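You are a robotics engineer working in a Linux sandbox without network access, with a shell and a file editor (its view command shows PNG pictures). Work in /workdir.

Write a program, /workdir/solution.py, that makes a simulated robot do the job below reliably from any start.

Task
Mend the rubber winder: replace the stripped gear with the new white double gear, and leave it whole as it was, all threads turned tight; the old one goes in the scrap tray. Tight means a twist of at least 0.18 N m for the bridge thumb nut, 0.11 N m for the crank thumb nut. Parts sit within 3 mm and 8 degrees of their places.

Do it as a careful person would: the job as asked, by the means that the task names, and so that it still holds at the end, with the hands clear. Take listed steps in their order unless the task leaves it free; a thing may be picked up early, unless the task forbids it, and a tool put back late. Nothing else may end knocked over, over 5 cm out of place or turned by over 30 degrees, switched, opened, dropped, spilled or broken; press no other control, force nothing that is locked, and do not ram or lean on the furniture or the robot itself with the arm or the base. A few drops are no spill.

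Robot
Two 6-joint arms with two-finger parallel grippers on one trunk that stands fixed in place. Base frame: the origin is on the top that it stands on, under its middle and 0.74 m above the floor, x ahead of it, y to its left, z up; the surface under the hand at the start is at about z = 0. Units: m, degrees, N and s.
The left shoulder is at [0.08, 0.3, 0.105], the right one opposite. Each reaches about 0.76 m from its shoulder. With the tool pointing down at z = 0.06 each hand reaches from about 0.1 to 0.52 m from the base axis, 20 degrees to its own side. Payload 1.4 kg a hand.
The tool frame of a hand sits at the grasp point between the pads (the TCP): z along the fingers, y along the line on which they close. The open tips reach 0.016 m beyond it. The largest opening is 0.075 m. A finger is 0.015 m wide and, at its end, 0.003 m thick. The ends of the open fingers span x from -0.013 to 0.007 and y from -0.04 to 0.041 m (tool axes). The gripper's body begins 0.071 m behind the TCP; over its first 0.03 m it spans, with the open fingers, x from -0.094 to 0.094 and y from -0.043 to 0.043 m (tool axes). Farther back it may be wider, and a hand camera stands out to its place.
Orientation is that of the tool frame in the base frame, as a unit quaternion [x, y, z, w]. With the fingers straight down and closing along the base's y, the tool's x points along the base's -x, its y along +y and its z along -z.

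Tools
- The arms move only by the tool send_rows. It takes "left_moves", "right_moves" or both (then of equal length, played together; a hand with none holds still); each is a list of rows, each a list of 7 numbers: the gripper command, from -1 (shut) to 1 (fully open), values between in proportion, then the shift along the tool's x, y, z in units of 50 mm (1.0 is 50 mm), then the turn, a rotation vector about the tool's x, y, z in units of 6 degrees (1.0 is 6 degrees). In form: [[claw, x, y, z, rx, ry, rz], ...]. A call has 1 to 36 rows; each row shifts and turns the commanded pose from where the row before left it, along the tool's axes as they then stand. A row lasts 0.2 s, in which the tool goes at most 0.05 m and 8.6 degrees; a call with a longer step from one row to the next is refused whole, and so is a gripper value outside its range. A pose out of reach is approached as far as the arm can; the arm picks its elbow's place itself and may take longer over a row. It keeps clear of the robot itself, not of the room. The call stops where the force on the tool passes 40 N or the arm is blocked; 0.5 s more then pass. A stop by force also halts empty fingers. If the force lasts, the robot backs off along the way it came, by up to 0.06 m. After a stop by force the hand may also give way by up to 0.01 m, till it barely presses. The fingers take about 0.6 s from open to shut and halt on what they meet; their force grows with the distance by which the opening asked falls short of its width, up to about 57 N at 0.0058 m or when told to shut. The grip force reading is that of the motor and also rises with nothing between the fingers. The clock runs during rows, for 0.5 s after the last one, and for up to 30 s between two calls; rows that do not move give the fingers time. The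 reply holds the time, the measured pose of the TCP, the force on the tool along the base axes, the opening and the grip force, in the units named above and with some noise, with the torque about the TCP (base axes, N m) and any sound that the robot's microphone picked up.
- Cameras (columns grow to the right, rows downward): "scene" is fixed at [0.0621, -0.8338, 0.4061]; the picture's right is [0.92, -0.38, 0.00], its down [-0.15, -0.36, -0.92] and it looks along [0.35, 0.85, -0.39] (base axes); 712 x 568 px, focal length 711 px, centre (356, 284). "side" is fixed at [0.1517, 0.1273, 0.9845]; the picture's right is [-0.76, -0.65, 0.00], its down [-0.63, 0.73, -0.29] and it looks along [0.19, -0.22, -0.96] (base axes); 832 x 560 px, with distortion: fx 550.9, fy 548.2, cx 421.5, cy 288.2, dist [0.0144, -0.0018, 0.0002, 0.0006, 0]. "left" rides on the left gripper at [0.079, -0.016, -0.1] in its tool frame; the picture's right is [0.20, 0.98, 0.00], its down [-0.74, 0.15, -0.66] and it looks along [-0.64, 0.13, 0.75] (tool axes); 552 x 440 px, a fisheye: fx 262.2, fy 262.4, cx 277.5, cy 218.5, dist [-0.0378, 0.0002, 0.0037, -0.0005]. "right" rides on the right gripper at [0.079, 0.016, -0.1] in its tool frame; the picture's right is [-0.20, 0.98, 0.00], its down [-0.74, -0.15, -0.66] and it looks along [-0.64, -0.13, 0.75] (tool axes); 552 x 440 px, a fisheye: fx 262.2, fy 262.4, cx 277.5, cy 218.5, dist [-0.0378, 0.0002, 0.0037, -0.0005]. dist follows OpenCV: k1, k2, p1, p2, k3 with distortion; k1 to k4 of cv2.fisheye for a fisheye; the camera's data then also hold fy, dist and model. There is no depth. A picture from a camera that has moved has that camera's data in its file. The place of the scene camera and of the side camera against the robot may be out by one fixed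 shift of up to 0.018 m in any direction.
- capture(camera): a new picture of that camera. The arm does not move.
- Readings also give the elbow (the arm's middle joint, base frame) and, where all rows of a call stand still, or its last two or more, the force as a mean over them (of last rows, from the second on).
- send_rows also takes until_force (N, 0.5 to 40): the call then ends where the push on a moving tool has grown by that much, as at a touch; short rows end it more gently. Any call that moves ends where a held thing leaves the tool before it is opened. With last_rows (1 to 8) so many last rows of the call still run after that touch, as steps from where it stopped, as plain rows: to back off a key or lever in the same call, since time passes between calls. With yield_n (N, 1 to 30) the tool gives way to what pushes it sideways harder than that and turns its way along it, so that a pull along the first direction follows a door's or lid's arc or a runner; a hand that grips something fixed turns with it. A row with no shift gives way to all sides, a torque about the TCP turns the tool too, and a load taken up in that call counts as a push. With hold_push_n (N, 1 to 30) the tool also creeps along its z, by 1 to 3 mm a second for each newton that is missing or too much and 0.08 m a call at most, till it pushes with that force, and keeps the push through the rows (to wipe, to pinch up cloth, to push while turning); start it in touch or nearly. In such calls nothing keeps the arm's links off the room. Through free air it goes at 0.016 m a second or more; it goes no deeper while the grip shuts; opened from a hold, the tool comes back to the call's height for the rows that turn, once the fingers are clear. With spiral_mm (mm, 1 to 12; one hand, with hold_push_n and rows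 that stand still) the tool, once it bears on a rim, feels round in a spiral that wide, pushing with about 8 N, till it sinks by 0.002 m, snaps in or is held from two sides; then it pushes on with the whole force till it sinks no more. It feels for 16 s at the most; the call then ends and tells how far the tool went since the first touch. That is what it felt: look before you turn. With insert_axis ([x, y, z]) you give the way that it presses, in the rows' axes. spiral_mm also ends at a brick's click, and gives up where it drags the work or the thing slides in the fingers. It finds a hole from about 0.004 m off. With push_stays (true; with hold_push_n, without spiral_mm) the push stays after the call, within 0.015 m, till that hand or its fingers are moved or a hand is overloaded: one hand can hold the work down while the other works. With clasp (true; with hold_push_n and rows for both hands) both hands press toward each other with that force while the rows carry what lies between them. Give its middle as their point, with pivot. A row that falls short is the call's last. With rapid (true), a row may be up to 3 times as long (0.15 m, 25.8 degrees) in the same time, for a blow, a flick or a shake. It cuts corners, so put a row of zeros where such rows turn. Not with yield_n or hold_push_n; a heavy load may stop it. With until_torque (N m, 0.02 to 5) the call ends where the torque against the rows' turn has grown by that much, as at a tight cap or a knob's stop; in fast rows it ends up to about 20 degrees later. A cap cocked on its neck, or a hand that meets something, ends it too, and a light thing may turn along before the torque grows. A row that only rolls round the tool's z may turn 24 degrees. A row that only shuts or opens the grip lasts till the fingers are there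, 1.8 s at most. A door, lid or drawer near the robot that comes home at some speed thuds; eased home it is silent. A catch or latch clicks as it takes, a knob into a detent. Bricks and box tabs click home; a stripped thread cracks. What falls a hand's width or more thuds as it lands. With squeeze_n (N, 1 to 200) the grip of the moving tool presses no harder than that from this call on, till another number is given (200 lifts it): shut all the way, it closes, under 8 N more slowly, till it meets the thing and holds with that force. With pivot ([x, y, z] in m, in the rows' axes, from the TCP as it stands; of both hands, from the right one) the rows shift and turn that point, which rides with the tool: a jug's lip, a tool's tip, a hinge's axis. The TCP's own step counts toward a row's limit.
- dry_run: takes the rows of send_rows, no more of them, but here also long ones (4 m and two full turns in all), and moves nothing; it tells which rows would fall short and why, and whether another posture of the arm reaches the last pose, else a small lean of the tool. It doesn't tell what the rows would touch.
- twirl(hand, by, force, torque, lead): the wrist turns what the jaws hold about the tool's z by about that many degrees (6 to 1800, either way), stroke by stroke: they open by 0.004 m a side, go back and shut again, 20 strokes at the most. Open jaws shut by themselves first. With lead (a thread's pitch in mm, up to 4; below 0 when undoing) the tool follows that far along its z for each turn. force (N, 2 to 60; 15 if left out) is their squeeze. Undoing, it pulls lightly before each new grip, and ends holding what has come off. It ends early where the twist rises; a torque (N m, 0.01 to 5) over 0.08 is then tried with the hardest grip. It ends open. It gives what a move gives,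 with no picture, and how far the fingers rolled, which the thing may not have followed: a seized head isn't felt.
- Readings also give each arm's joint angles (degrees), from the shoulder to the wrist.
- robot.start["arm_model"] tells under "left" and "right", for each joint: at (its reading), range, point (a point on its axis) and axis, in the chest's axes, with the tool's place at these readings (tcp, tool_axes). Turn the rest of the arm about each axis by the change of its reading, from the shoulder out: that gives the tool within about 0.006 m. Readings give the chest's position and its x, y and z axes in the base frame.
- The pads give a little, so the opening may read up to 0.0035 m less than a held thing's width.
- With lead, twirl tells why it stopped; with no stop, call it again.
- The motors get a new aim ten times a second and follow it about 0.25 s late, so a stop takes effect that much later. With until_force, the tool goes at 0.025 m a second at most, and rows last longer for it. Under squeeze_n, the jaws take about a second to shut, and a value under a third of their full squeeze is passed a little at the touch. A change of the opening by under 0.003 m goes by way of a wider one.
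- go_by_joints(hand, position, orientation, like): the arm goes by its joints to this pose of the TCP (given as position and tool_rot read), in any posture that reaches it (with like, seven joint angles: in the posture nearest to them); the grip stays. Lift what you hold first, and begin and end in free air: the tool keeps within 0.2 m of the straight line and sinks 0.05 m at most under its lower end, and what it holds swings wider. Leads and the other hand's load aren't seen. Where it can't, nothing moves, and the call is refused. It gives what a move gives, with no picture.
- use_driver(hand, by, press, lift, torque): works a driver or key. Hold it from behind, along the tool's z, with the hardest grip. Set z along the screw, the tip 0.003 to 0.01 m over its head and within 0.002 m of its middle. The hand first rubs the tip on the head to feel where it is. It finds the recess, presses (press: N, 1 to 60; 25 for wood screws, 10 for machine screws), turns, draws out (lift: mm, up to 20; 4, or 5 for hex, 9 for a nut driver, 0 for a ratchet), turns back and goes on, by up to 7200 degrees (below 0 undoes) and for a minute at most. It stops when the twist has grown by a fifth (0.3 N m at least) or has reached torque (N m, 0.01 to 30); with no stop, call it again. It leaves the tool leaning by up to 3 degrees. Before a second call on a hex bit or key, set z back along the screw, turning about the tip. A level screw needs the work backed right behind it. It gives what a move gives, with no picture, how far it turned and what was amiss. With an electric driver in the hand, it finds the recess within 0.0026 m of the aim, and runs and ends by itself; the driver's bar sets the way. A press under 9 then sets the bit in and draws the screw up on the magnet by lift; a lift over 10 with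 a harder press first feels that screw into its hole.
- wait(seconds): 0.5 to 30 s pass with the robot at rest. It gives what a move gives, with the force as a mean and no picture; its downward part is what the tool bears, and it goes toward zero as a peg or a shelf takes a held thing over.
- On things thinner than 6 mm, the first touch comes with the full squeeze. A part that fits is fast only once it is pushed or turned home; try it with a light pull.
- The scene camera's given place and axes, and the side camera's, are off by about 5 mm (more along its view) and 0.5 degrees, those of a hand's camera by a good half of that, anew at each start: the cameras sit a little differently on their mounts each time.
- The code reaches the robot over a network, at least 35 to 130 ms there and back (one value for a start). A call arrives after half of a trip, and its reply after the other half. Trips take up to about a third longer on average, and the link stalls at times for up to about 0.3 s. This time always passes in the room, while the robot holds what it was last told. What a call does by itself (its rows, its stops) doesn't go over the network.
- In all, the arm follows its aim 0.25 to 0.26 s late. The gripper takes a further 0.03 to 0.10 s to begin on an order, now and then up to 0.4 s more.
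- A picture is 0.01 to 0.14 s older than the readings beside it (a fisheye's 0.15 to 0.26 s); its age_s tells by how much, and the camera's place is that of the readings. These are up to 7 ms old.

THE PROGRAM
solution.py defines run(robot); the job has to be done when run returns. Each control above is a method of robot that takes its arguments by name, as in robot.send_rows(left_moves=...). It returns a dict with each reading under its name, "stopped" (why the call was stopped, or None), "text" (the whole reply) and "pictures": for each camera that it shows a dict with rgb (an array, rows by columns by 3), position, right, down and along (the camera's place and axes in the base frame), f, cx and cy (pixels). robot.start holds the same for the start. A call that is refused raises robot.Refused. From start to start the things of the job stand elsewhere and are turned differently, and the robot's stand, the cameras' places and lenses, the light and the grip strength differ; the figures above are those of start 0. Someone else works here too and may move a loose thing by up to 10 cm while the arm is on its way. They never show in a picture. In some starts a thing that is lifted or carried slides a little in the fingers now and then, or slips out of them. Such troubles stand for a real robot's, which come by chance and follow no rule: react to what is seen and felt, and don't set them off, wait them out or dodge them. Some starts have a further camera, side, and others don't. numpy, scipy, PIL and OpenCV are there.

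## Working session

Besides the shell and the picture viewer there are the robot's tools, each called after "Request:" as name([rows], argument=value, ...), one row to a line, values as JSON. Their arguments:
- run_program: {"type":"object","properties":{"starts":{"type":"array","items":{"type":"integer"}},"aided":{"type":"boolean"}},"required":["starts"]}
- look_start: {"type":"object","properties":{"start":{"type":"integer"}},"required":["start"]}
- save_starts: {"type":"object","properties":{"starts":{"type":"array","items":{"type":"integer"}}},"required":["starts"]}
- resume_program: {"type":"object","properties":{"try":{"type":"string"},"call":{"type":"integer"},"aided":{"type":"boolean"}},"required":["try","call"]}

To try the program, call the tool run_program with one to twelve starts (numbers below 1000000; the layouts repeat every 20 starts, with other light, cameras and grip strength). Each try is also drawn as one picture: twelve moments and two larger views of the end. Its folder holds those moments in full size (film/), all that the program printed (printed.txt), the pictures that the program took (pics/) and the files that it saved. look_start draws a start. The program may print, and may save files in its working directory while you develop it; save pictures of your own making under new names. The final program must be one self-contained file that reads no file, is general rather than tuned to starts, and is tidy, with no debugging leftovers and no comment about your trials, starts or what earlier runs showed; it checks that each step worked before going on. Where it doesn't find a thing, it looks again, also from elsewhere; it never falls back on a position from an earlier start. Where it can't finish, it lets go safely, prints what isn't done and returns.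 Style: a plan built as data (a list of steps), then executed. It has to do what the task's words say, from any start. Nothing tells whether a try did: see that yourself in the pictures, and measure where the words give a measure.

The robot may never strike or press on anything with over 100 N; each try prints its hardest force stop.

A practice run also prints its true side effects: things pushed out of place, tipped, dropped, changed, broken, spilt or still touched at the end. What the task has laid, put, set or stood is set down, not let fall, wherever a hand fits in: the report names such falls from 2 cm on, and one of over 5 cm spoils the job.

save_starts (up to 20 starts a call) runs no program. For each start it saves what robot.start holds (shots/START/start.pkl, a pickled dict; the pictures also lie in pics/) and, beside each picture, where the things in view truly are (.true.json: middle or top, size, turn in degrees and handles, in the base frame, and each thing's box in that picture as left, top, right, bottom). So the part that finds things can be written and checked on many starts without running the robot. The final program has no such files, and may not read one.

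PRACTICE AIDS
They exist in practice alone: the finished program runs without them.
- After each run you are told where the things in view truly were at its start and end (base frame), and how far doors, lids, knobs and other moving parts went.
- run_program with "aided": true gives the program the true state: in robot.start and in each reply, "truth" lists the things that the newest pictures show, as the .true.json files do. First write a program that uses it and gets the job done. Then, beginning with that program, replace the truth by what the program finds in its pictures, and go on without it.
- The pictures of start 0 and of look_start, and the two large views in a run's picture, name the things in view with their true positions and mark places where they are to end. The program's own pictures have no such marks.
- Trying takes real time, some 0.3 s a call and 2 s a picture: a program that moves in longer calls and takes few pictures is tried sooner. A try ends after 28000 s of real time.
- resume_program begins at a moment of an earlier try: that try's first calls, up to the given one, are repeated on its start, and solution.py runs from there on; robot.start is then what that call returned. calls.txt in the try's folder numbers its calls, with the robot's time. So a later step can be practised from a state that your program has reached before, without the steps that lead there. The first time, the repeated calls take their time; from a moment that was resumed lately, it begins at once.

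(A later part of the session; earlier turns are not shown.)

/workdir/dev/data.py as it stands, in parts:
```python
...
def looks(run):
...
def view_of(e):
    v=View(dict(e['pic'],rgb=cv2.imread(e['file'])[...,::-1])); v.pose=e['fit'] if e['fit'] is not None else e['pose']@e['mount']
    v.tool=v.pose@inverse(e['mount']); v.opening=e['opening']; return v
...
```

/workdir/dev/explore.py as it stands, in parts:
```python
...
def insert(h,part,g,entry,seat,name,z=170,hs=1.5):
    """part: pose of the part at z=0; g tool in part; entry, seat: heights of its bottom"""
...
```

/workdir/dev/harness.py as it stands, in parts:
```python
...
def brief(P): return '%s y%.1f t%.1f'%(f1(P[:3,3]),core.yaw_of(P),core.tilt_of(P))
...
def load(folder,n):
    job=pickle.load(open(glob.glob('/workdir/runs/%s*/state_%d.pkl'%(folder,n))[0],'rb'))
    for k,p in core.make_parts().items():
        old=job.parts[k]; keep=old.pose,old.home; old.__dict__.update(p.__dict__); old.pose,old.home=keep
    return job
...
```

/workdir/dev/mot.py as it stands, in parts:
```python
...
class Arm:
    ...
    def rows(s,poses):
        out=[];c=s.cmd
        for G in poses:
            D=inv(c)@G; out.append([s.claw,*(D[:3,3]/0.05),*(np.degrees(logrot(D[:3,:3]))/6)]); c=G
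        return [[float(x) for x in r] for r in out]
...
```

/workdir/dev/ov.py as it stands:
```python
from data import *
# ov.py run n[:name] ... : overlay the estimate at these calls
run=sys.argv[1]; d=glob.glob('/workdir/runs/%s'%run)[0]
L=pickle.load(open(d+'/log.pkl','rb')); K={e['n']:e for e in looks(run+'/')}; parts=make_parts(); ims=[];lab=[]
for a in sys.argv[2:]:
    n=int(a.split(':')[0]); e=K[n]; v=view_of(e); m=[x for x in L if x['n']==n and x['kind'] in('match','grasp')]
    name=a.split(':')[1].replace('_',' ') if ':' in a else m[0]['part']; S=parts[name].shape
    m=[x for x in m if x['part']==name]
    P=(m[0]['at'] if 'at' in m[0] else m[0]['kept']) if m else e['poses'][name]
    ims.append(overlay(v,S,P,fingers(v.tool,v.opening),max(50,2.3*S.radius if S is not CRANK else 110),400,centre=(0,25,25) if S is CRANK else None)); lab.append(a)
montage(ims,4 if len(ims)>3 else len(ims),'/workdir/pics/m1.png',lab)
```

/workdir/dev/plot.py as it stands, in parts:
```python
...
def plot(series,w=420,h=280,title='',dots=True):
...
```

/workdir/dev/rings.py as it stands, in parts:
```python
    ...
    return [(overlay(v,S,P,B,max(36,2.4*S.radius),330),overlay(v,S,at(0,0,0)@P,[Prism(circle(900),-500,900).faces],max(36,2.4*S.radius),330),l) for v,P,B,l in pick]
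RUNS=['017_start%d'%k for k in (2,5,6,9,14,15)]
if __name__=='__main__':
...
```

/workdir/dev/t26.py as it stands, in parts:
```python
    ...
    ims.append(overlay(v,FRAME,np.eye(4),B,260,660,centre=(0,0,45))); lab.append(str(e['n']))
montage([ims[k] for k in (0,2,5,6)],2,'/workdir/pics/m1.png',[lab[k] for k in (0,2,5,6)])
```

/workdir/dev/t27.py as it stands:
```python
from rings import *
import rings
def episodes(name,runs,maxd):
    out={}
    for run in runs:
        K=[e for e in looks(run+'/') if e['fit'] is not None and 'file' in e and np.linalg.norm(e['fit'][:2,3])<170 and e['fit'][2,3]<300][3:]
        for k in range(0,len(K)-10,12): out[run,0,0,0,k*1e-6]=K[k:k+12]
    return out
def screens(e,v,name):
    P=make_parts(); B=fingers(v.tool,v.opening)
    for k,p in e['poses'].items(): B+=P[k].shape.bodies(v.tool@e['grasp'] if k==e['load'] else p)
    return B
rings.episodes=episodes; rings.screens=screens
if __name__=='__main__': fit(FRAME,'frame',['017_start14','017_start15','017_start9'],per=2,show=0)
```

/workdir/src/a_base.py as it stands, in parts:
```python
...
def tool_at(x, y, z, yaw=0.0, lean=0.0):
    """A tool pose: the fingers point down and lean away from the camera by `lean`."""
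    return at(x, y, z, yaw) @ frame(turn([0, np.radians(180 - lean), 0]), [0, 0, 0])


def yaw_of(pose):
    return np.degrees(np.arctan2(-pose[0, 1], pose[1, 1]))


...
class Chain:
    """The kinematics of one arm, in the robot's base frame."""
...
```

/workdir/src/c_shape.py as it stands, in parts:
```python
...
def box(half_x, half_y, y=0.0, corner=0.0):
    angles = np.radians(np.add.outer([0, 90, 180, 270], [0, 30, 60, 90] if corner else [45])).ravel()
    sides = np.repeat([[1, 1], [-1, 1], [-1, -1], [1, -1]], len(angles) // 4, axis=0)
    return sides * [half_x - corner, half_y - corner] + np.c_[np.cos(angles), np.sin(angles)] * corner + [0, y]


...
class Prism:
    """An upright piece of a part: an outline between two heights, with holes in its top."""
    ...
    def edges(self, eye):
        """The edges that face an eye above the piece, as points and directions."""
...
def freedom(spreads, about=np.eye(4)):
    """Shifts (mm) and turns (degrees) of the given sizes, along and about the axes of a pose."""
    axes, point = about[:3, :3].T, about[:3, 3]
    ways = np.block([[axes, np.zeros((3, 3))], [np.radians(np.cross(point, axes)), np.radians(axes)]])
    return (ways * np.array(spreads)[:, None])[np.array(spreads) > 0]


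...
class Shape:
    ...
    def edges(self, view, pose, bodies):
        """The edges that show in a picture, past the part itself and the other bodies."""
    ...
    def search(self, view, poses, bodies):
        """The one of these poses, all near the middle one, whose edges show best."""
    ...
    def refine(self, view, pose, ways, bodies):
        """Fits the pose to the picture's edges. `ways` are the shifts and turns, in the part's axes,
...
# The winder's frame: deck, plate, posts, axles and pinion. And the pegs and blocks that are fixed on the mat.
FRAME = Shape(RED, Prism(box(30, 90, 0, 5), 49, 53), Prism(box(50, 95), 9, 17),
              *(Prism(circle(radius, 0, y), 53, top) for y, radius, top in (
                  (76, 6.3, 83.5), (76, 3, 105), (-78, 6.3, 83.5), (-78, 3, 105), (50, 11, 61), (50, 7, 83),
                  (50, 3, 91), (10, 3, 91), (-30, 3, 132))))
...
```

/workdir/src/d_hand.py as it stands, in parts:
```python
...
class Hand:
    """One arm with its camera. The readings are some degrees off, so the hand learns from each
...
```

```bash
cd /workdir; python - <<'E'
s=open('src/c_shape.py').read()
s=s.replace('Prism(box(30, 90, 0, 5), 49, 53), Prism(box(50, 95), 9, 17),','Prism(box(30.1, 90.1, 0, 5), 48.5, 52.6), Prism(box(50.1, 95.1), 10.1, 17.7),')
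s=s.replace('(76, 6.3, 83.5)','(76, 5.7, 83.5)').replace('(-78, 6.3, 83.5)','(-78, 5.7, 83.5)')
open('src/c_shape.py','w').write(s)
E
cat > dev/t28.py <<'E'
from t27 import *
import matplotlib; matplotlib.use('Agg'); import matplotlib.pyplot as plt
runs=['017_start%d'%k for k in (14,15,2,3,4,5)]
fig,ax=plt.subplots(len(runs),1,figsize=(12,12))
for a,run in zip(ax,runs):
    K=[e for e in looks(run+'/') if e['fit'] is not None and 'file' in e and np.linalg.norm(e['fit'][:2,3])<190]; R=[]; P=np.eye(4); t0=time.time()
    for e in K:
        v=view_of(e); B=screens(e,v,'')
        Q,s=FRAME.refine(v,P,freedom([1,1,0,0,0,0.6]),B); n=len(FRAME.edges(v,P,B)[0])
        if s>0.45 and n>250: P=at(*(0.6*P[:3,3]+0.4*Q[:3,3]),0.6*yaw_of(P)+0.4*yaw_of(Q)); R.append([e['n'],*Q[:2,3],yaw_of(Q),s])
    R=np.array(R); print(run,len(K),len(R),(time.time()-t0)/len(K),np.median(R[:,1:],0))
    for k,l in enumerate(('x','y','yaw')): a.plot(R[:,0],R[:,k+1],'.-',label=l)
    a.set_title(run); a.grid()
ax[0].legend(); plt.tight_layout(); plt.savefig('/workdir/pics/m1.png',dpi=80)
E
cd dev; time python t28.py
```

```text
Traceback (most recent call last):
  File "/workdir/dev/t28.py", line 2, in <module>
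    import matplotlib; matplotlib.use('Agg'); import matplotlib.pyplot as plt
    ^^^^^^^^^^^^^^^^^
ModuleNotFoundError: No module named 'matplotlib'

real	0m0.466s
user	0m0.616s
sys	0m0.040s
```

View /workdir/pics/m1.png

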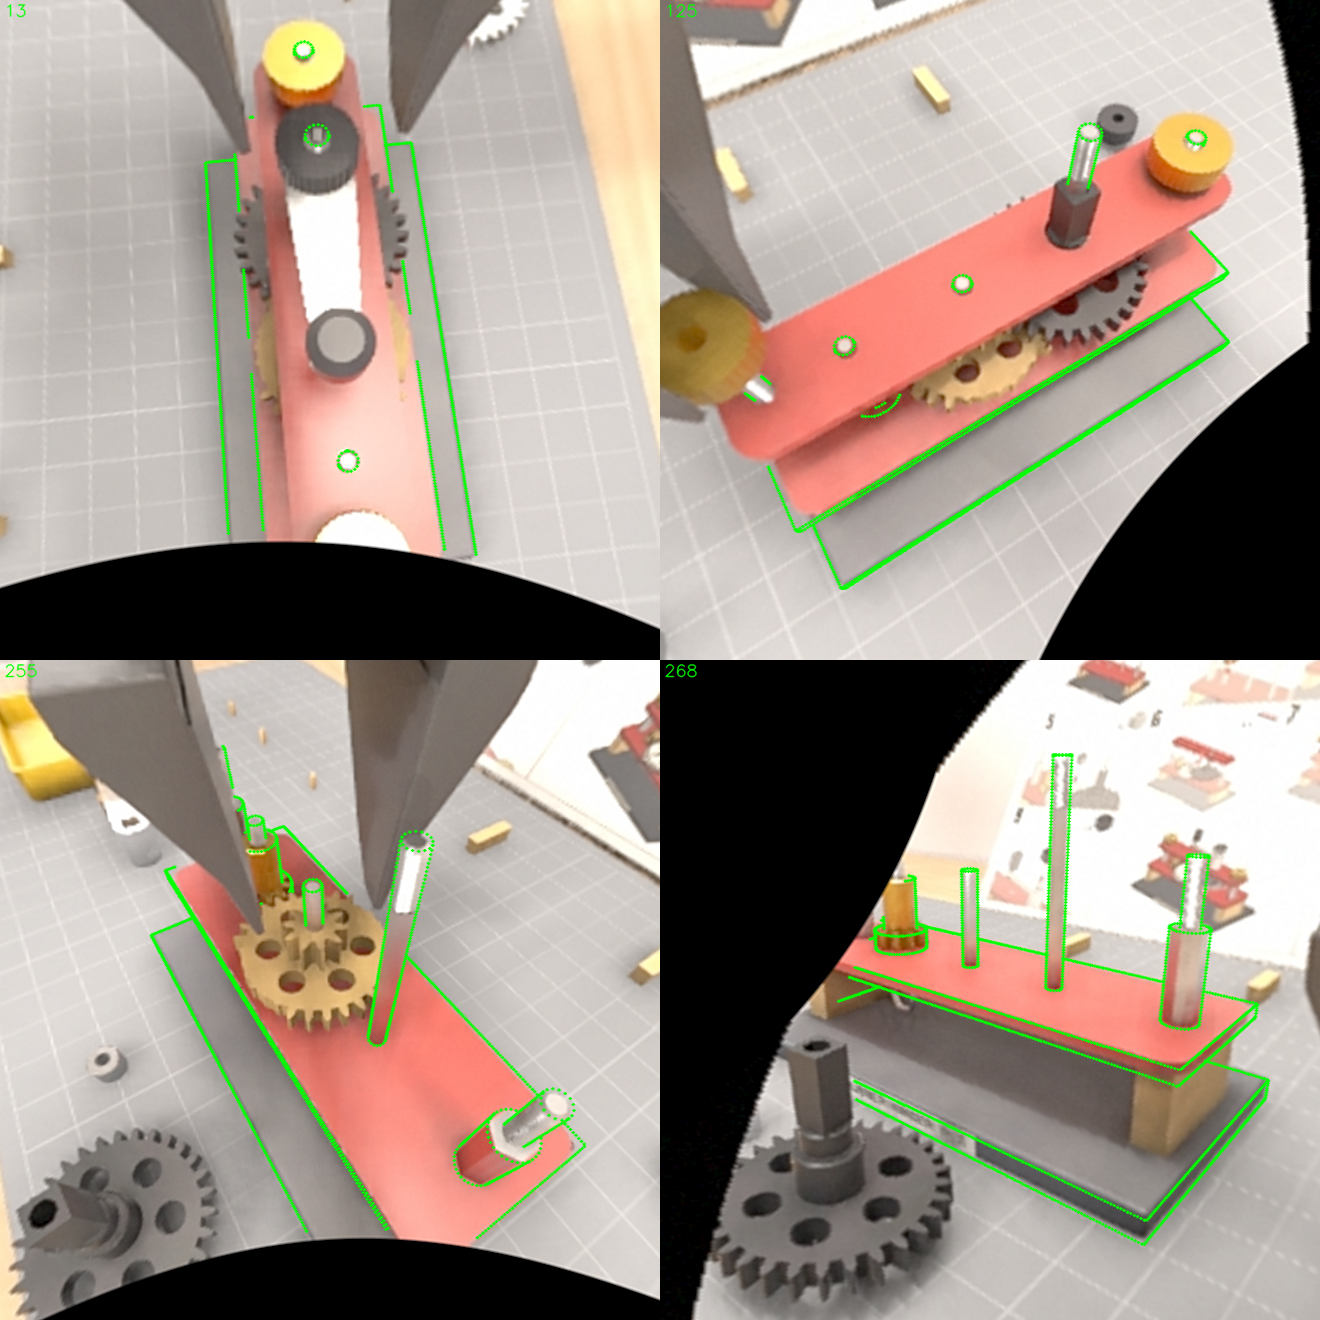

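```bash
cd /workdir; cat > dev/t28.py <<'E'
from t27 import *
runs=['017_start%d'%k for k in (14,15,2,3,4,5)]
for run in runs:
    K=[e for e in looks(run+'/') if e['fit'] is not None and 'file' in e and np.linalg.norm(e['fit'][:2,3])<190]; R=[]; P=np.eye(4); t0=time.time()
    for e in K:
        v=view_of(e); B=screens(e,v,'')
        Q,s=FRAME.refine(v,P,freedom([1,1,0,0,0,0.6]),B); n=len(FRAME.edges(v,P,B)[0])
        if s>0.45 and n>250: P=at(*(0.6*P[:3,3]+0.4*Q[:3,3]),0.6*yaw_of(P)+0.4*yaw_of(Q)); R.append([e['n'],*Q[:2,3],yaw_of(Q),s])
    R=np.array(R); print(run,len(K),len(R),'%.2f s'%((time.time()-t0)/len(K)))
    for c in np.array_split(R,max(1,len(R)//14)): print('   %3d-%3d'%(c[0,0],c[-1,0]),np.median(c[:,1:],0),c[:,1:4].std(0))
E
cd dev; time python t28.py
```

```text
017_start14 184 166 0.23 s
    11- 67 [-0.   -0.27  0.    0.75] [0.09 0.36 0.07]
    70-154 [ 0.05 -0.01 -0.01  0.73] [0.12 0.19 0.05]
   161-217 [ 0.09 -0.23  0.02  0.72] [0.14 0.46 0.05]
   219-262 [ 0.04 -0.05  0.07  0.7 ] [0.18 0.09 0.04]
   266-323 [ 0.18 -0.06  0.06  0.7 ] [0.21 0.11 0.06]
   325-368 [0.1  0.13 0.01 0.76] [0.1  0.24 0.06]
   370-416 [ 0.08 -0.2   0.09  0.62] [0.13 0.36 0.04]
   423-522 [ 0.04 -0.17 -0.    0.77] [0.13 0.24 0.09]
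   524-555 [ 0.11 -0.47 -0.07  0.72] [0.03 0.15 0.02]
   557-599 [ 0.12 -1.29 -0.05  0.69] [0.03 0.27 0.04]
   601-657 [-0.04 -0.28 -0.07  0.78] [0.12 0.51 0.08]
017_start15 105 97 0.23 s
    11-104 [-0.04 -0.27 -0.04  0.73] [0.29 0.39 0.08]
   111-195 [ 0.02 -0.44  0.02  0.58] [0.14 0.24 0.05]
   202-249 [ 0.1  -0.16  0.02  0.71] [0.12 0.41 0.06]
   251-320 [0.15 0.02 0.09 0.7 ] [0.21 0.13 0.06]
   326-387 [ 0.23 -0.    0.06  0.67] [0.22 0.11 0.05]
   390-444 [-0.01  0.11  0.06  0.68] [0.07 0.05 0.04]
017_start2 112 105 0.25 s
    11- 65 [ 0.03 -0.17 -0.02  0.73] [0.24 0.22 0.05]
    68-149 [0.04 0.01 0.03 0.7 ] [0.11 0.18 0.05]
   156-213 [-0.28 -0.12 -0.1   0.66] [0.06 0.21 0.07]
   215-254 [ 0.04 -0.13 -0.08  0.77] [0.2  0.08 0.09]
   265-300 [ 0.12 -0.16 -0.1   0.74] [0.22 0.07 0.04]
   302-344 [-1.18  0.26  0.37  0.75] [0.36 0.15 0.2 ]
   347-385 [-1.18  0.29  0.37  0.73] [0.02 0.03 0.01]
017_start3 53 47 0.23 s
    11- 67 [-0.01 -0.13  0.01  0.71] [0.1  0.26 0.08]
    69-166 [-0.27  0.01  0.19  0.67] [0.25 0.22 0.14]
   173-245 [-0.51 -0.2   0.09  0.66] [0.17 0.34 0.07]
017_start4 85 77 0.22 s
    11- 70 [-0.03 -0.02 -0.01  0.7 ] [0.13 0.38 0.21]
    72-160 [-0.14  0.04  0.1   0.65] [0.19 0.18 0.08]
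   167-230 [-0.53 -0.33 -0.11  0.71] [0.06 0.32 0.14]
   232-300 [-0.52 -0.12 -0.05  0.71] [0.2  0.12 0.05]
   306-335 [0.01 0.26 0.02 0.68] [0.06 0.11 0.03]
017_start5 76 69 0.19 s
    11- 83 [-0.1  -0.44  0.    0.68] [0.18 0.39 0.09]
    87-179 [-0.04 -0.01  0.06  0.59] [0.14 0.28 0.05]
   182-234 [ 0.01 -0.2   0.09  0.68] [0.2  0.31 0.07]
   236-290 [ 0.23 -0.23  0.07  0.63] [0.17 0.11 0.06]
real	2m21.730s
user	2m20.249s
sys	0m1.436s
```

```bash
cd /workdir; sed -n '/== screw left nut/,/== put_on crank nut/p' runs/017_start14/events.txt | grep -v miss | cut -c1-140; cd dev; python ov.py 017_start14 524 530 545 557
```

```text
== screw left nut: call 505 t 1114 cpu 95
507 match crank [-30.7 169.0 9.0] y0.1 t0.0 s0.58 c1.0 T[-31 170 9.5] y0 t0
513 match crank [-30.8 169.0 9.0] y-0.0 t0.0 s0.59 c1.0 T[-31 170 9.5] y0 t0
515 match crank [-30.8 169.0 9.0] y-0.2 t0.0 s0.58 c1.0 T[-31 170 9.5] y0 t0
518 match crank [-30.7 169.6 9.0] y0.3 t0.3 s0.55 cNone T[-31 170 9.5] y0 t0
520 grasp crank [-30.9 169.2 25.3] y0.4 t0.8 s0.62/0.62 slid [0.0 0.1 0.1 0.2 0.1 0.1] op18.7 T[-31 168 25.5] y0 t1
522 big correction [-1.2 0.6 3.8 0.6 -0.2 -0.0]
522 grasp crank [-2.9 -28.1 141.8] y0.1 t5.8 s0.57/0.52 slid [-0.0 -0.1 -0.0 -0.4 0.3 0.0] op18.7 T[-5 -28 142.5] y0 t6
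524 grasp crank [-2.6 -30.2 141.5] y-0.0 t5.7 s0.58/0.61 slid [-0.1 0.1 0.0 0.3 0.3 0.2] op18.7 T[-5 -30 141.5] y-1 t6
526 grasp crank [-0.2 -29.0 110.9] y0.0 t0.4 s0.59/0.61 slid [-0.1 0.1 -0.1 0.3 0.3 0.2] op18.7 T[-0 -28 110.5] y-1 t1
526 probe crank [-0.2 1.0 -0.1 -0.3 0.2 0.0] F [-3.9, -1.9, 3.5]
528 grasp crank [1.0 -28.7 139.8] y0.0 t0.4 s0.60/0.61 slid [-0.1 0.0 0.0 0.1 0.3 0.1] op18.7 T[1 -28 139.5] y-1 t1
530 grasp crank [-1.8 -29.5 140.1] y0.1 t5.7 s0.60/0.61 slid [-0.1 0.0 0.0 0.0 0.4 0.2] op18.7 T[-4 -30 140.5] y-1 t6
535 grasp crank [-1.8 -30.0 139.9] y0.1 t5.7 s0.61/0.60 slid [-0.1 0.1 0.0 0.2 0.3 0.2] op18.7 T[-4 -30 140.5] y-1 t6
537 grasp crank [-1.9 -30.2 139.9] y0.1 t5.6 s0.61/0.61 slid [-0.1 0.0 -0.0 0.2 0.3 0.2] op18.7 T[-4 -30 140.5] y-1 t6
539 grasp crank [0.3 -29.3 110.8] y0.1 t0.5 s0.61/0.60 slid [-0.1 0.0 -0.1 0.1 0.3 0.2] op18.7 T[1 -30 110.5] y0 t1
539 probe crank [0.3 0.7 -0.2 -0.3 0.4 0.1] F [-2.9, -0.7, 2.7]
541 grasp crank [-0.9 -29.8 139.5] y0.1 t1.0 s0.57/0.56 slid [-0.1 -0.0 -0.0 -0.0 0.3 0.1] op18.7 T[-1 -30 139.5] y0 t1
543 grasp crank [-2.2 -31.2 140.5] y-0.1 t5.5 s0.61/0.58 slid [-0.0 0.0 0.1 0.0 0.3 0.1] op18.7 T[-4 -31 140.5] y-1 t5
545 grasp crank [-0.3 -30.2 111.0] y-0.2 t0.8 s0.61/0.60 slid [-0.1 0.0 -0.1 0.1 0.3 0.2] op18.7 T[-0 -30 110.5] y-1 t1
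545 probe crank [-0.3 -0.2 -0.0 -0.1 0.8 -0.2] F [-2.8, -1.1, 3.2]
547 grasp crank [0.6 -30.0 140.4] y-0.1 t1.1 s0.55/0.57 slid [-0.1 0.0 -0.0 0.1 0.3 0.1] op18.7 T[1 -29 140.5] y-1 t1
549 grasp crank [-2.1 -29.8 141.7] y0.2 t5.7 s0.62/0.62 slid [-0.0 -0.0 0.0 -0.1 0.3 0.0] op18.7 T[-4 -30 142.5] y0 t6
551 grasp crank [-2.1 -30.3 141.6] y0.1 t5.6 s0.62/0.62 slid [-0.0 0.0 0.1 -0.0 0.3 0.1] op18.7 T[-4 -30 141.5] y0 t6
553 grasp crank [-0.0 -29.4 110.8] y0.1 t0.5 s0.60/0.61 slid [-0.1 0.0 -0.1 0.0 0.2 0.2] op18.7 T[0 -30 110.5] y0 t1
553 probe crank [-0.0 0.6 -0.2 -0.2 0.4 0.1] F [-2.7, -1.3, 3.3]
555 grasp crank [0.3 -29.4 140.8] y0.2 t1.0 s0.57/0.58 slid [-0.1 0.0 0.0 -0.0 0.4 0.1] op18.7 T[0 -30 140.5] y0 t1
557 grasp crank [-3.1 -31.3 139.6] y0.2 t5.6 s0.57/0.57 slid [-0.0 0.1 0.0 0.2 0.2 0.1] op18.7 T[-5 -31 139.5] y-1 t6
559 grasp crank [-2.6 -31.0 139.6] y0.2 t5.6 s0.58/0.59 slid [-0.0 0.0 0.1 0.1 0.2 0.2] op18.7 T[-5 -31 140.5] y-1 t6
561 grasp crank [-2.2 -30.9 139.7] y0.3 t5.7 s0.59/0.60 slid [-0.0 0.0 -0.0 0.1 0.2 0.2] op18.7 T[-5 -32 140.5] y0 t6
563 grasp crank [-0.3 -29.9 110.9] y0.3 t0.1 s0.64/0.62 slid [-0.1 -0.0 -0.1 -0.1 0.2 0.1] op18.7 T[0 -30 110.5] y0 t1
563 probe crank [-0.3 0.1 -0.1 0.0 0.1 0.3] F [-2.0, 0.1, 1.9]
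565 grasp crank [0.0 -29.9 140.8] y0.3 t0.4 s0.56/0.58 slid [-0.1 0.0 -0.0 -0.0 0.3 0.1] op18.7 T[0 -30 140.5] y0 t1
565 TROUBLE the crank does not go onto its pin
567 grasp crank [0.4 -29.8 147.0] y0.3 t0.1 s0.61/0.62 slid [-0.1 -0.0 -0.0 -0.1 0.3 0.1] op18.7 T[0 -30 146.5] y0 t1
569 grasp crank [-2.4 -30.5 141.9] y0.1 t5.7 s0.60/0.61 slid [-0.0 0.0 0.0 -0.0 0.2 0.1] op18.7 T[-5 -31 142.5] y-1 t6
571 grasp crank [-0.2 -29.5 104.4] y0.0 t1.7 s0.64/0.64 slid [-0.0 -0.0 -0.0 -0.1 0.1 0.1] op18.7 T[1 -29 104.5] y-1 t2
571 probe crank [-0.2 0.5 -6.6 -0.3 1.7 0.0] F [-2.4, -0.9, -0.8]
572 seat crank [0.7 -0.2 2.3 0.1 -0.4 0.0] F [1.9, 1.0, 0.7]
573 seat crank [0.1 0.5 0.3 0.1 -0.3 4.3] F [-2.4, -0.7, 0.7]
576 match crank [0.0 -30.0 90.1] y0.8 t1.9 s0.61 c1.0 T[0 -29 89.5] y1 t2
== put_on crank: call 576 t 1218 cpu 107
578 match crank nut [79.5 -130.0 9.0] y-18.8 t0.0 s0.94 c1.0 T[80 -130 9.0] y120 t0
584 match crank nut [79.5 -130.1 9.0] y-18.8 t0.0 s0.92 c1.0 T[80 -130 9.0] y120 t0
590 match crank nut [79.5 -130.1 9.0] y-18.8 t0.0 s0.91 c1.0 T[80 -130 9.0] y120 t0
594 match crank nut [79.5 -130.0 9.0] y-18.8 t0.0 s0.94 c1.0 T[80 -130 9.0] y120 t0
597 match crank nut [81.2 -129.1 9.0] y-18.8 t0.0 s0.90 cNone T[81 -129 10.0] y120 t0
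599 grasp crank nut [84.5 -128.9 28.7] y-18.8 t0.0 s0.83/0.84 slid [-0.1 0.0 0.0 0.1 0.5 0.0] op20.9 T[84 -129 30.0] y120 t0
601 grasp crank nut [2.3 -30.9 143.1] y0.4 t2.6 s0.87/0.91 slid [-0.6 -0.2 0.2 -0.8 2.3 -0.0] op20.9 T[1 -31 145.0] y139 t3
604 grasp crank nut [-1.2 -30.0 143.2] y0.5 t1.9 s0.85/0.86 slid [-0.3 -0.1 0.1 -0.5 1.3 -0.0] op20.9 T[-2 -30 145.0] y140 t2
606 grasp crank nut [-1.2 -29.8 143.3] y0.5 t1.9 s0.86/0.88 slid [-0.5 -0.1 0.2 -0.7 1.8 -0.0] op20.9 T[-2 -30 145.0] y140 t2
608 grasp crank nut [-0.7 -30.9 143.3] y0.6 t1.8 s0.85/0.87 slid [-0.3 -0.1 0.1 -0.4 1.0 0.0] op20.9 T[-1 -31 145.0] y140 t2
610 grasp crank nut [-0.6 -31.0 143.5] y0.3 t1.8 s0.85/0.89 slid [-0.3 -0.1 0.1 -0.3 1.1 -0.0] op20.9 T[-1 -31 145.0] y139 t2
612 grasp crank nut [1.2 -30.0 125.4] y0.3 t1.9 s0.82/0.84 slid [-0.3 -0.0 0.3 -0.3 1.2 0.0] op20.9 T[1 -30 127.0] y139 t1
612 probe crank nut [1.2 0.0 -6.6 -0.5 1.8 0.3] F [-2.9, -1.5, -1.3]
613 seat crank nut [0.5 1.0 4.8 -0.2 0.2 -0.1] F [3.3, 3.2, 3.4]
616 match crank nut [-0.0 -29.9 121.2] y-0.0 t0.4 s0.81 c1.0 T[0 -30 122.0] y139 t0
== put_on crank nut: call 616 t 1283 cpu 114
```

```bash
cd /workdir; sed -n '/== park old gear/,$p' runs/017_start4/events.txt | cut -c1-130 | head -24; python - <<'E'
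import sys; sys.path.insert(0,'/workdir/dev')
from harness import *
from core import *
L=pickle.load(open('/workdir/runs/017_start4/log.pkl','rb'))
S=pickle.load(open('/workdir/shots/4/start.pkl','rb')); C=Chain(S,'right'); print(np.degrees(C.low),np.degrees(C.high)); print(C.points)
k=[e for e in L if e['kind']=='drive' and e['step']=='park old gear'][:6]
for e in k: print(e['n'],np.degrees(e['path'][-1]),np.degrees(e['joints']),brief(e['reported']),e['F'])
E
grep -n "" runs/017_start4/calls.txt | sed -n '300,312p' | cut -c1-220
```

```text
== park old gear: call 270 t 632 cpu 54
272 match new gear [-107.9 -86.8 9.0] y-12.6 t0.0 s0.70 c0.9 T[-108 -87 9.0] y-132 t0
272    miss [16.5 -28.0] -7.2 111111
273    miss [4.3 -33.5] -7.7 111111
274    miss [3.2 -32.2] -7.7 111111
275    miss [0.5 -31.5] -7.9 111101
276    miss [0.9 -31.2] -8.0 111111
278 match new gear [-107.9 -86.8 9.0] y-12.6 t0.0 s0.69 c0.9 T[-108 -87 9.0] y-132 t0
278    miss [-2.8 -31.3] -7.7 111111
279    miss [-1.1 -30.3] -7.8 111101
280    miss [-0.6 -30.1] -8.1 111101
281    miss [-0.7 -31.2] -8.0 111101
282    miss [-1.7 -30.9] -7.7 111101
284 match new gear [-107.9 -86.8 9.0] y-12.5 t0.0 s0.70 c0.9 T[-108 -87 9.0] y-132 t0
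284    miss [-2.1 -30.9] -7.8 111101
285    miss [-3.0 -31.0] -7.8 111101
286    miss [-2.7 -29.0] -8.0 111101
287    miss [-3.0 -30.2] -7.9 111101
288    miss [-3.0 -30.4] -7.9 111101
290 match new gear [-107.9 -86.8 9.0] y-12.6 t0.0 s0.69 c0.89 T[-108 -87 9.0] y-132 t0
290    miss [-2.0 -28.6] -7.8 111101
291    miss [-2.4 -31.1] -7.8 111101
292    miss [-1.9 -30.3] -7.8 111101
293    miss [-2.6 -29.7] -8.1 111101
[-148.  -88.    2.  -88.    2. -118.] [173. 118. 175.  88. 178. 118.]
[[  59.7 -299.9   64.1]
 [  79.7 -299.7  105. ]
 [ 194.8 -298.9  342.6]
 [ 446.4 -297.   361.7]
 [ 484.6 -296.7  287.1]
 [ 444.4 -296.7  252.4]]
271 [ 17.69 -33.43 143.87  53.1   87.41  -7.05] [ 29.61 -24.13 133.15  60.81  87.98  -2.39] [198.9 -216.1 78.5] y32.3 t10.4 [0.2, 1.4, 0.2]
273 [ 17.09 -33.57 144.27  52.24  87.31  -7.55] [ 28.08 -25.92 133.37  58.12  86.68  -4.31] [210.0 -212.5 82.6] y33.1 t14.8 [0.7, 0.0, 0.5]
274 [ 17.09 -33.57 144.27  52.24  87.31  -7.55] [ 27.61 -25.94 133.44  57.99  86.7   -4.78] [211.1 -214.0 82.3] y33.1 t14.9 [0.3, -0.6, 1.7]
275 [ 17.09 -33.57 144.27  52.24  87.31  -7.55] [ 27.34 -26.27 133.42  57.62  86.99  -5.21] [213.7 -214.9 83.4] y33.2 t15.5 [0.3, -0.5, 0.4]
276 [ 17.09 -33.57 144.27  52.24  86.99  -7.55] [ 27.19 -26.98 133.44  57.71  86.82  -5.46] [213.6 -215.1 85.2] y33.3 t16.1 [0.4, -0.5, 1.4]
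277 [ 17.09 -33.57 144.27  52.24  87.31  -7.55] [ 26.89 -26.98 133.45  57.6   86.79  -5.51] [214.4 -215.7 85.2] y33.1 t16.2 [0.5, -1.1, 1.1]
300:300 685.1 s capture
301:301 686.9 s send_rows
302:302 688.9 s send_rows
303:303 690.8 s send_rows
304:304 692.8 s send_rows
305:305 694.8 s send_rows
306:306 694.8 s capture
307:307 696.1 s send_rows
308:308 696.2 s capture
309:309 710.5 s send_rows
310:310 710.6 s capture
311:311 718.3 s send_rows
312:312 718.3 s capture
```

```bash
cd /workdir; cat > solution.py <<'E'
import sys; sys.path.insert(0,'/workdir/dev')
from harness import *
from core import *
import re
def run(robot):
    h=Hand(robot,'right'); out=[]
    def dry(goal):
        mid=at(60,-300,0,20)@tool_at(280,0,130); rows=[]; a=h.reported
        for g in (mid,goal):
            w=gap(a,g); rows.append([0.0,*map(float,np.r_[w[:3]@a[:3,:3]/50,np.degrees(w[3:]@a[:3,:3])/6])]); a=g
        r=robot.dry_run(right_moves=rows); return r
    for z in (28,130):
      for lean in (0,12,-10):
        for yo in (0,30,60,90,-45,-90):
            line=''
            for rad in (100,120,140,160,180,200):
                r=dry(at(60,-300,0,20)@tool_at(rad,0,z,yo,lean)); out.append((z,lean,yo,rad,r['text']))
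    pickle.dump(out,open('dry.pkl','wb')); print(out[0],out[5],r.keys())
E
```

```text
(no output)
```

Request:
run_program(starts=[4], aided=true)

```text
start 4: the program ran to its end; ended at 11 s after 216 calls; force stops 0; side effects: none; picture: runs/018_start4/film.png
truly, at the start (base frame, m): pinion middle [0.305, -0.12, 0.068], turned -90.0 degrees; white double gear middle [0.197, -0.257, 0.019], turned 137.0 degrees; drive gear middle [0.305, -0.2, 0.082], turned -90.0 degrees; gear bridge middle [0.305, -0.171, 0.086], turned -90.0 degrees; crank middle [0.305, -0.174, 0.115], turned -90.0 degrees; bridge thumb nut middle [0.305, -0.094, 0.096], turned -90.0 degrees; bridge thumb nut middle [0.305, -0.248, 0.096], turned -90.0 degrees; crank thumb nut middle [0.305, -0.2, 0.123], turned -90.0 degrees; stripped gear middle [0.305, -0.16, 0.063], turned -90.0 degrees; scrap tray top [0.275, 0.16, 0.013], turned -90.0 degrees; winder board middle [0.345, -0.17, 0.014], turned -90.0 degrees; winder frame middle [0.305, -0.17, 0.071], turned -90.0 degrees; scrap tray middle [0.275, 0.16, 0.022], turned -90.0 degrees; winder leaflet middle [0.635, -0.17, 0.133], turned -90.0 degrees; ring weight middle [0.285, -0.71, 0.01], turned -90.0 degrees
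truly, at the end (base frame, m): pinion middle [0.305, -0.12, 0.068], turned -90.0 degrees; white double gear middle [0.197, -0.257, 0.019], turned 137.0 degrees; drive gear middle [0.305, -0.2, 0.082], turned -90.0 degrees; gear bridge middle [0.305, -0.171, 0.086], turned -90.0 degrees; crank middle [0.305, -0.174, 0.115], turned -90.0 degrees; bridge thumb nut middle [0.305, -0.094, 0.096], turned -90.0 degrees; bridge thumb nut middle [0.305, -0.248, 0.096], turned -90.0 degrees; crank thumb nut middle [0.305, -0.2, 0.123], turned -90.0 degrees; stripped gear middle [0.305, -0.16, 0.063], turned -90.0 degrees; scrap tray top [0.275, 0.16, 0.013], turned -90.0 degrees; winder board middle [0.345, -0.17, 0.014], turned -90.0 degrees; winder frame middle [0.305, -0.17, 0.071], turned -90.0 degrees; scrap tray middle [0.275, 0.16, 0.022], turned -90.0 degrees; winder leaflet middle [0.635, -0.17, 0.133], turned -90.0 degrees; ring weight middle [0.285, -0.71, 0.01], turned -90.0 degrees
(28, 0, 0, 100, "right hand would fall short: row 2 (row 2: the arm would meet the robot's body; short by 0.06 m and 0.0 degrees; no clear posture reaches the last pose from here; it does with the tool turned by [-27.0, 13.0, 0.0] degrees about the base axes)") (28, 0, 0, 200, 'every row is in reach') dict_keys(['stopped', 'text', 'every row is in reach', 'truth', 'pictures'])
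```

```bash
cd /workdir; python - <<'E'
import pickle,re
o=pickle.load(open('runs/018_start4/dry.pkl','rb'))
for k in range(0,len(o),6):
    s=''
    for z,l,y,r,t in o[k:k+6]:
        m=re.search(r'row 2: (.*?); short by ([\d.]+) m and ([\d.]+)',t)
        s+=' %-10s'%('ok' if 'every' in t else ('body' if 'body' in m[1] else m[1][-6:])+m[2][1:] if m else t[:10])
    print('z%3d lean%3d yaw%3d'%o[k][:3],s)
E
```

```text
z 28 lean  0 yaw  0  body.06    body.042   body.023   body.004   ok         ok        
z 28 lean  0 yaw 30  body.06    body.04    body.019   ok         ok         ok        
z 28 lean  0 yaw 60  body.018   ok         ok         ok         ok         ok        
z 28 lean  0 yaw 90  body.035   body.012   ok         ok         ok         ok        
z 28 lean  0 yaw-45  ok         ok         ok         ok         ok         ok        
z 28 lean  0 yaw-90  body.034   body.014   ok         ok         ok         ok        
z 28 lean 12 yaw  0  body.074   body.058   body.042   body.025   body.009   ok        
z 28 lean 12 yaw 30  body.073   body.055   body.036   body.014   ok         ok        
z 28 lean 12 yaw 60  body.028   body.01    ok         ok         ok         ok        
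z 28 lean 12 yaw 90  body.038   body.014   ok         ok         ok         ok        
z 28 lean 12 yaw-45  body.016   ok         ok         ok         ok         ok        
z 28 lean 12 yaw-90  body.037   body.015   ok         ok         ok         ok        
z 28 lean-10 yaw  0  body.041   body.025   body.004   ok         ok         ok        
z 28 lean-10 yaw 30  body.045   body.027   body.004   ok         ok         ok        
z 28 lean-10 yaw 60  body.01    ok         ok         ok         ok         ok        
z 28 lean-10 yaw 90  body.031   body.009   ok         ok         ok         ok        
z 28 lean-10 yaw-45  ok         ok         ok         ok         ok         ok        
z 28 lean-10 yaw-90  body.031   body.011   ok         ok         ok         ok        
z130 lean  0 yaw  0  ok         ok         ok         ok         ok         ok        
z130 lean  0 yaw 30  ok         ok         ok         ok         ok         ok        
z130 lean  0 yaw 60  body.004   ok         ok         ok         ok         ok        
z130 lean  0 yaw 90  ulder).005 ok         ok         ok         ok         ok        
z130 lean  0 yaw-45  ok         ok         ok         ok         ok         ok        
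z130 lean  0 yaw-90  body.007   ok         ok         ok         ok         ok        
z130 lean 12 yaw  0  ok         ok         ok         ok         ok         ok        
z130 lean 12 yaw 30  ok         ok         ok         ok         ok         ok        
z130 lean 12 yaw 60  ok         ok         ok         ok         ok         ok        
z130 lean 12 yaw 90  ulder).009 ok         ok         ok         ok         ok        
z130 lean 12 yaw-45  ok         ok         ok         ok         ok         ok        
z130 lean 12 yaw-90  ulder).009 ok         ok         ok         ok         ok        
z130 lean-10 yaw  0  ok         ok         ok         ok         ok         ok        
z130 lean-10 yaw 30  ok         ok         ok         ok         ok         ok        
z130 lean-10 yaw 60  body.004   ok         ok         ok         ok         ok        
z130 lean-10 yaw 90  ulder).006 ok         ok         ok         ok         ok        
z130 lean-10 yaw-45  ok         ok         ok         ok         ok         ok        
z130 lean-10 yaw-90  ulder).006 ok         ok         ok         ok         ok        
```

```bash
cd /workdir; sed -n '/== put_on crank: /,/597 match/p' runs/017_start14/events.txt | cut -c1-100; python - <<'E'
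import sys; sys.path.insert(0,'/workdir/dev')
from harness import *
from core import *
L=pickle.load(open('/workdir/runs/017_start14/log.pkl','rb'))
for e in [e for e in L if e['kind']=='drive' and 577<=e['n']<=590]: print(e['n'],np.degrees(e['path'][-1]),np.degrees(e['joints']-e['path'][-1]),e['sense'].astype(int),np.degrees(e['sag']))
for r in (2,3,5,9,14,15):
    L=pickle.load(open('/workdir/runs/017_start%d/log.pkl'%r,'rb'))
    S=[e for e in L if e['kind']=='send' and e['n']<190]
    a=[e['twist'] for e in S if e['claw']<-0.35 and e['load'] is None]; b=[e['twist'] for e in S if -0.15<e['claw']<0.0 and e['load'] is None]
    print(r,np.percentile(a,[10,50,90]),np.percentile(b,[10,50,90]))
E
grep -h "tighten\|stroke 1[01] " runs/017_start14/events.txt
```

```text
== put_on crank: call 576 t 1218 cpu 107
578 match crank nut [79.5 -130.0 9.0] y-18.8 t0.0 s0.94 c1.0 T[80 -130 9.0] y120 t0
578    miss [-0.9 -3.7] 0.0 001110
579    miss [-2.1 -1.3] -0.1 001110
580    miss [-2.2 -0.3] -0.2 000100
581    miss [0.6 -0.8] -0.2 001100
582    miss [-2.6 -0.9] -0.2 101110
584 match crank nut [79.5 -130.1 9.0] y-18.8 t0.0 s0.92 c1.0 T[80 -130 9.0] y120 t0
584    miss [-3.8 -1.9] 0.4 001010
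585    miss [-3.8 -0.0] 0.3 001000
586    miss [-2.6 -0.5] 0.3 000100
587    miss [-0.8 -0.7] 0.3 001100
588    miss [-4.3 -0.8] 0.3 001000
590 match crank nut [79.5 -130.1 9.0] y-18.8 t0.0 s0.91 c1.0 T[80 -130 9.0] y120 t0
590    miss [-1.9 -0.7] 0.2 000100
591    miss [-2.3 -0.9] 0.2 000100
592    miss [-2.7 -0.9] 0.2 000100
593    miss [-0.0 -1.0] 0.1 000000
594 match crank nut [79.5 -130.0 9.0] y-18.8 t0.0 s0.94 c1.0 T[80 -130 9.0] y120 t0
594    miss [-0.4 -1.0] 0.2 000000
597 match crank nut [81.2 -129.1 9.0] y-18.8 t0.0 s0.90 cNone T[81 -129 10.0] y120 t0
577 [ 1.11 33.22 79.77 65.12 92.05  0.21] [ 0.41 -0.25 -1.21  1.   -0.17  0.47] [1 1 1 1 1 1] [-0.07 -1.33  0.89  0.34 -0.13 -0.35]
579 [ 1.52 32.97 80.16 64.8  93.04  0.68] [ 0.08  0.15 -1.49  0.95 -0.25 -0.06] [0 0 1 1 1 0] [-0.21 -1.24  1.2   0.04 -0.06 -0.51]
580 [ 1.6  33.12 80.16 64.8  93.22  0.61] [ 0.03 -0.15 -0.68  0.19 -0.08 -0.1 ] [0 0 1 1 1 0] [-0.21 -1.24  1.43 -0.26  0.02 -0.51]
581 [ 1.62 32.97 79.47 65.45 93.14  0.52] [ 0.01  0.12 -0.33  0.43 -0.13  0.03] [0 0 0 1 0 0] [-0.21 -1.24  1.43 -0.33  0.05 -0.51]
582 [ 1.63 33.09 80.16 64.8  93.01  0.55] [ 0.02 -0.   -1.04  0.42  0.01  0.  ] [0 0 1 1 0 0] [-0.21 -1.24  1.43 -0.48  0.05 -0.51]
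583 [ 1.05 33.09 80.16 64.8  91.95  0.55] [ 0.14 -0.04 -1.23  0.29 -0.19  0.01] [1 0 1 1 1 0] [-0.21 -1.24  1.43 -0.62  0.05 -0.51]
585 [ 1.19 33.04 80.03 65.09 92.24  0.57] [ 0.05  0.01 -1.04 -0.07  0.2  -0.08] [0 0 1 0 1 0] [-0.26 -1.24  1.43 -0.73  0.12 -0.51]
586 [ 1.24 33.06 80.03 65.01 92.45  0.49] [ 0.01 -0.04 -0.74 -0.03 -0.12  0.02] [0 0 1 0 0 0] [-0.26 -1.24  1.43 -0.73  0.04 -0.51]
587 [ 1.25 33.02 79.29 65.55 92.33  0.51] [ 0.03  0.07 -0.31  0.13 -0.01  0.04] [0 0 0 1 0 0] [-0.26 -1.24  1.43 -0.73  0.04 -0.51]
588 [ 1.28 33.09 80.03 64.85 92.32  0.54] [ 0.02  0.06 -1.05  0.08  0.01  0.01] [0 0 1 1 0 0] [-0.26 -1.24  1.43 -0.77  0.04 -0.51]
589 [ 1.31 33.15 80.03 64.93 92.34  0.55] [ 0.02 -0.09 -0.66  0.05 -0.01  0.02] [0 0 1 0 0 0] [-0.26 -1.24  1.43 -0.8   0.04 -0.51]
2 [0.01 0.05 0.07] [-0.04 -0.02  0.01]
3 [0.   0.05 0.08] [-0.05 -0.02  0.01]
5 [0.02 0.05 0.08] [-0.06 -0.02  0.01]
9 [0.01 0.04 0.07] [-0.04 -0.02  0.01]
14 [0.02 0.04 0.08] [-0.04 -0.01  0.01]
15 [0.02 0.05 0.07] [-0.06 -0.03 -0.01]
425 stroke 10 twist -0.037 gf 14.5
427 stroke 11 twist -0.030 gf 13.8
444 tighten 16 19.8 twist -0.422 gf 32.7
499 stroke 10 twist -0.070 gf 15.5
502 tighten 126 128.6 twist -0.360 gf 32.3
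651 stroke 10 twist -0.170 gf 14.6
654 tighten 110 112.4 twist -0.321 gf 26.3
```

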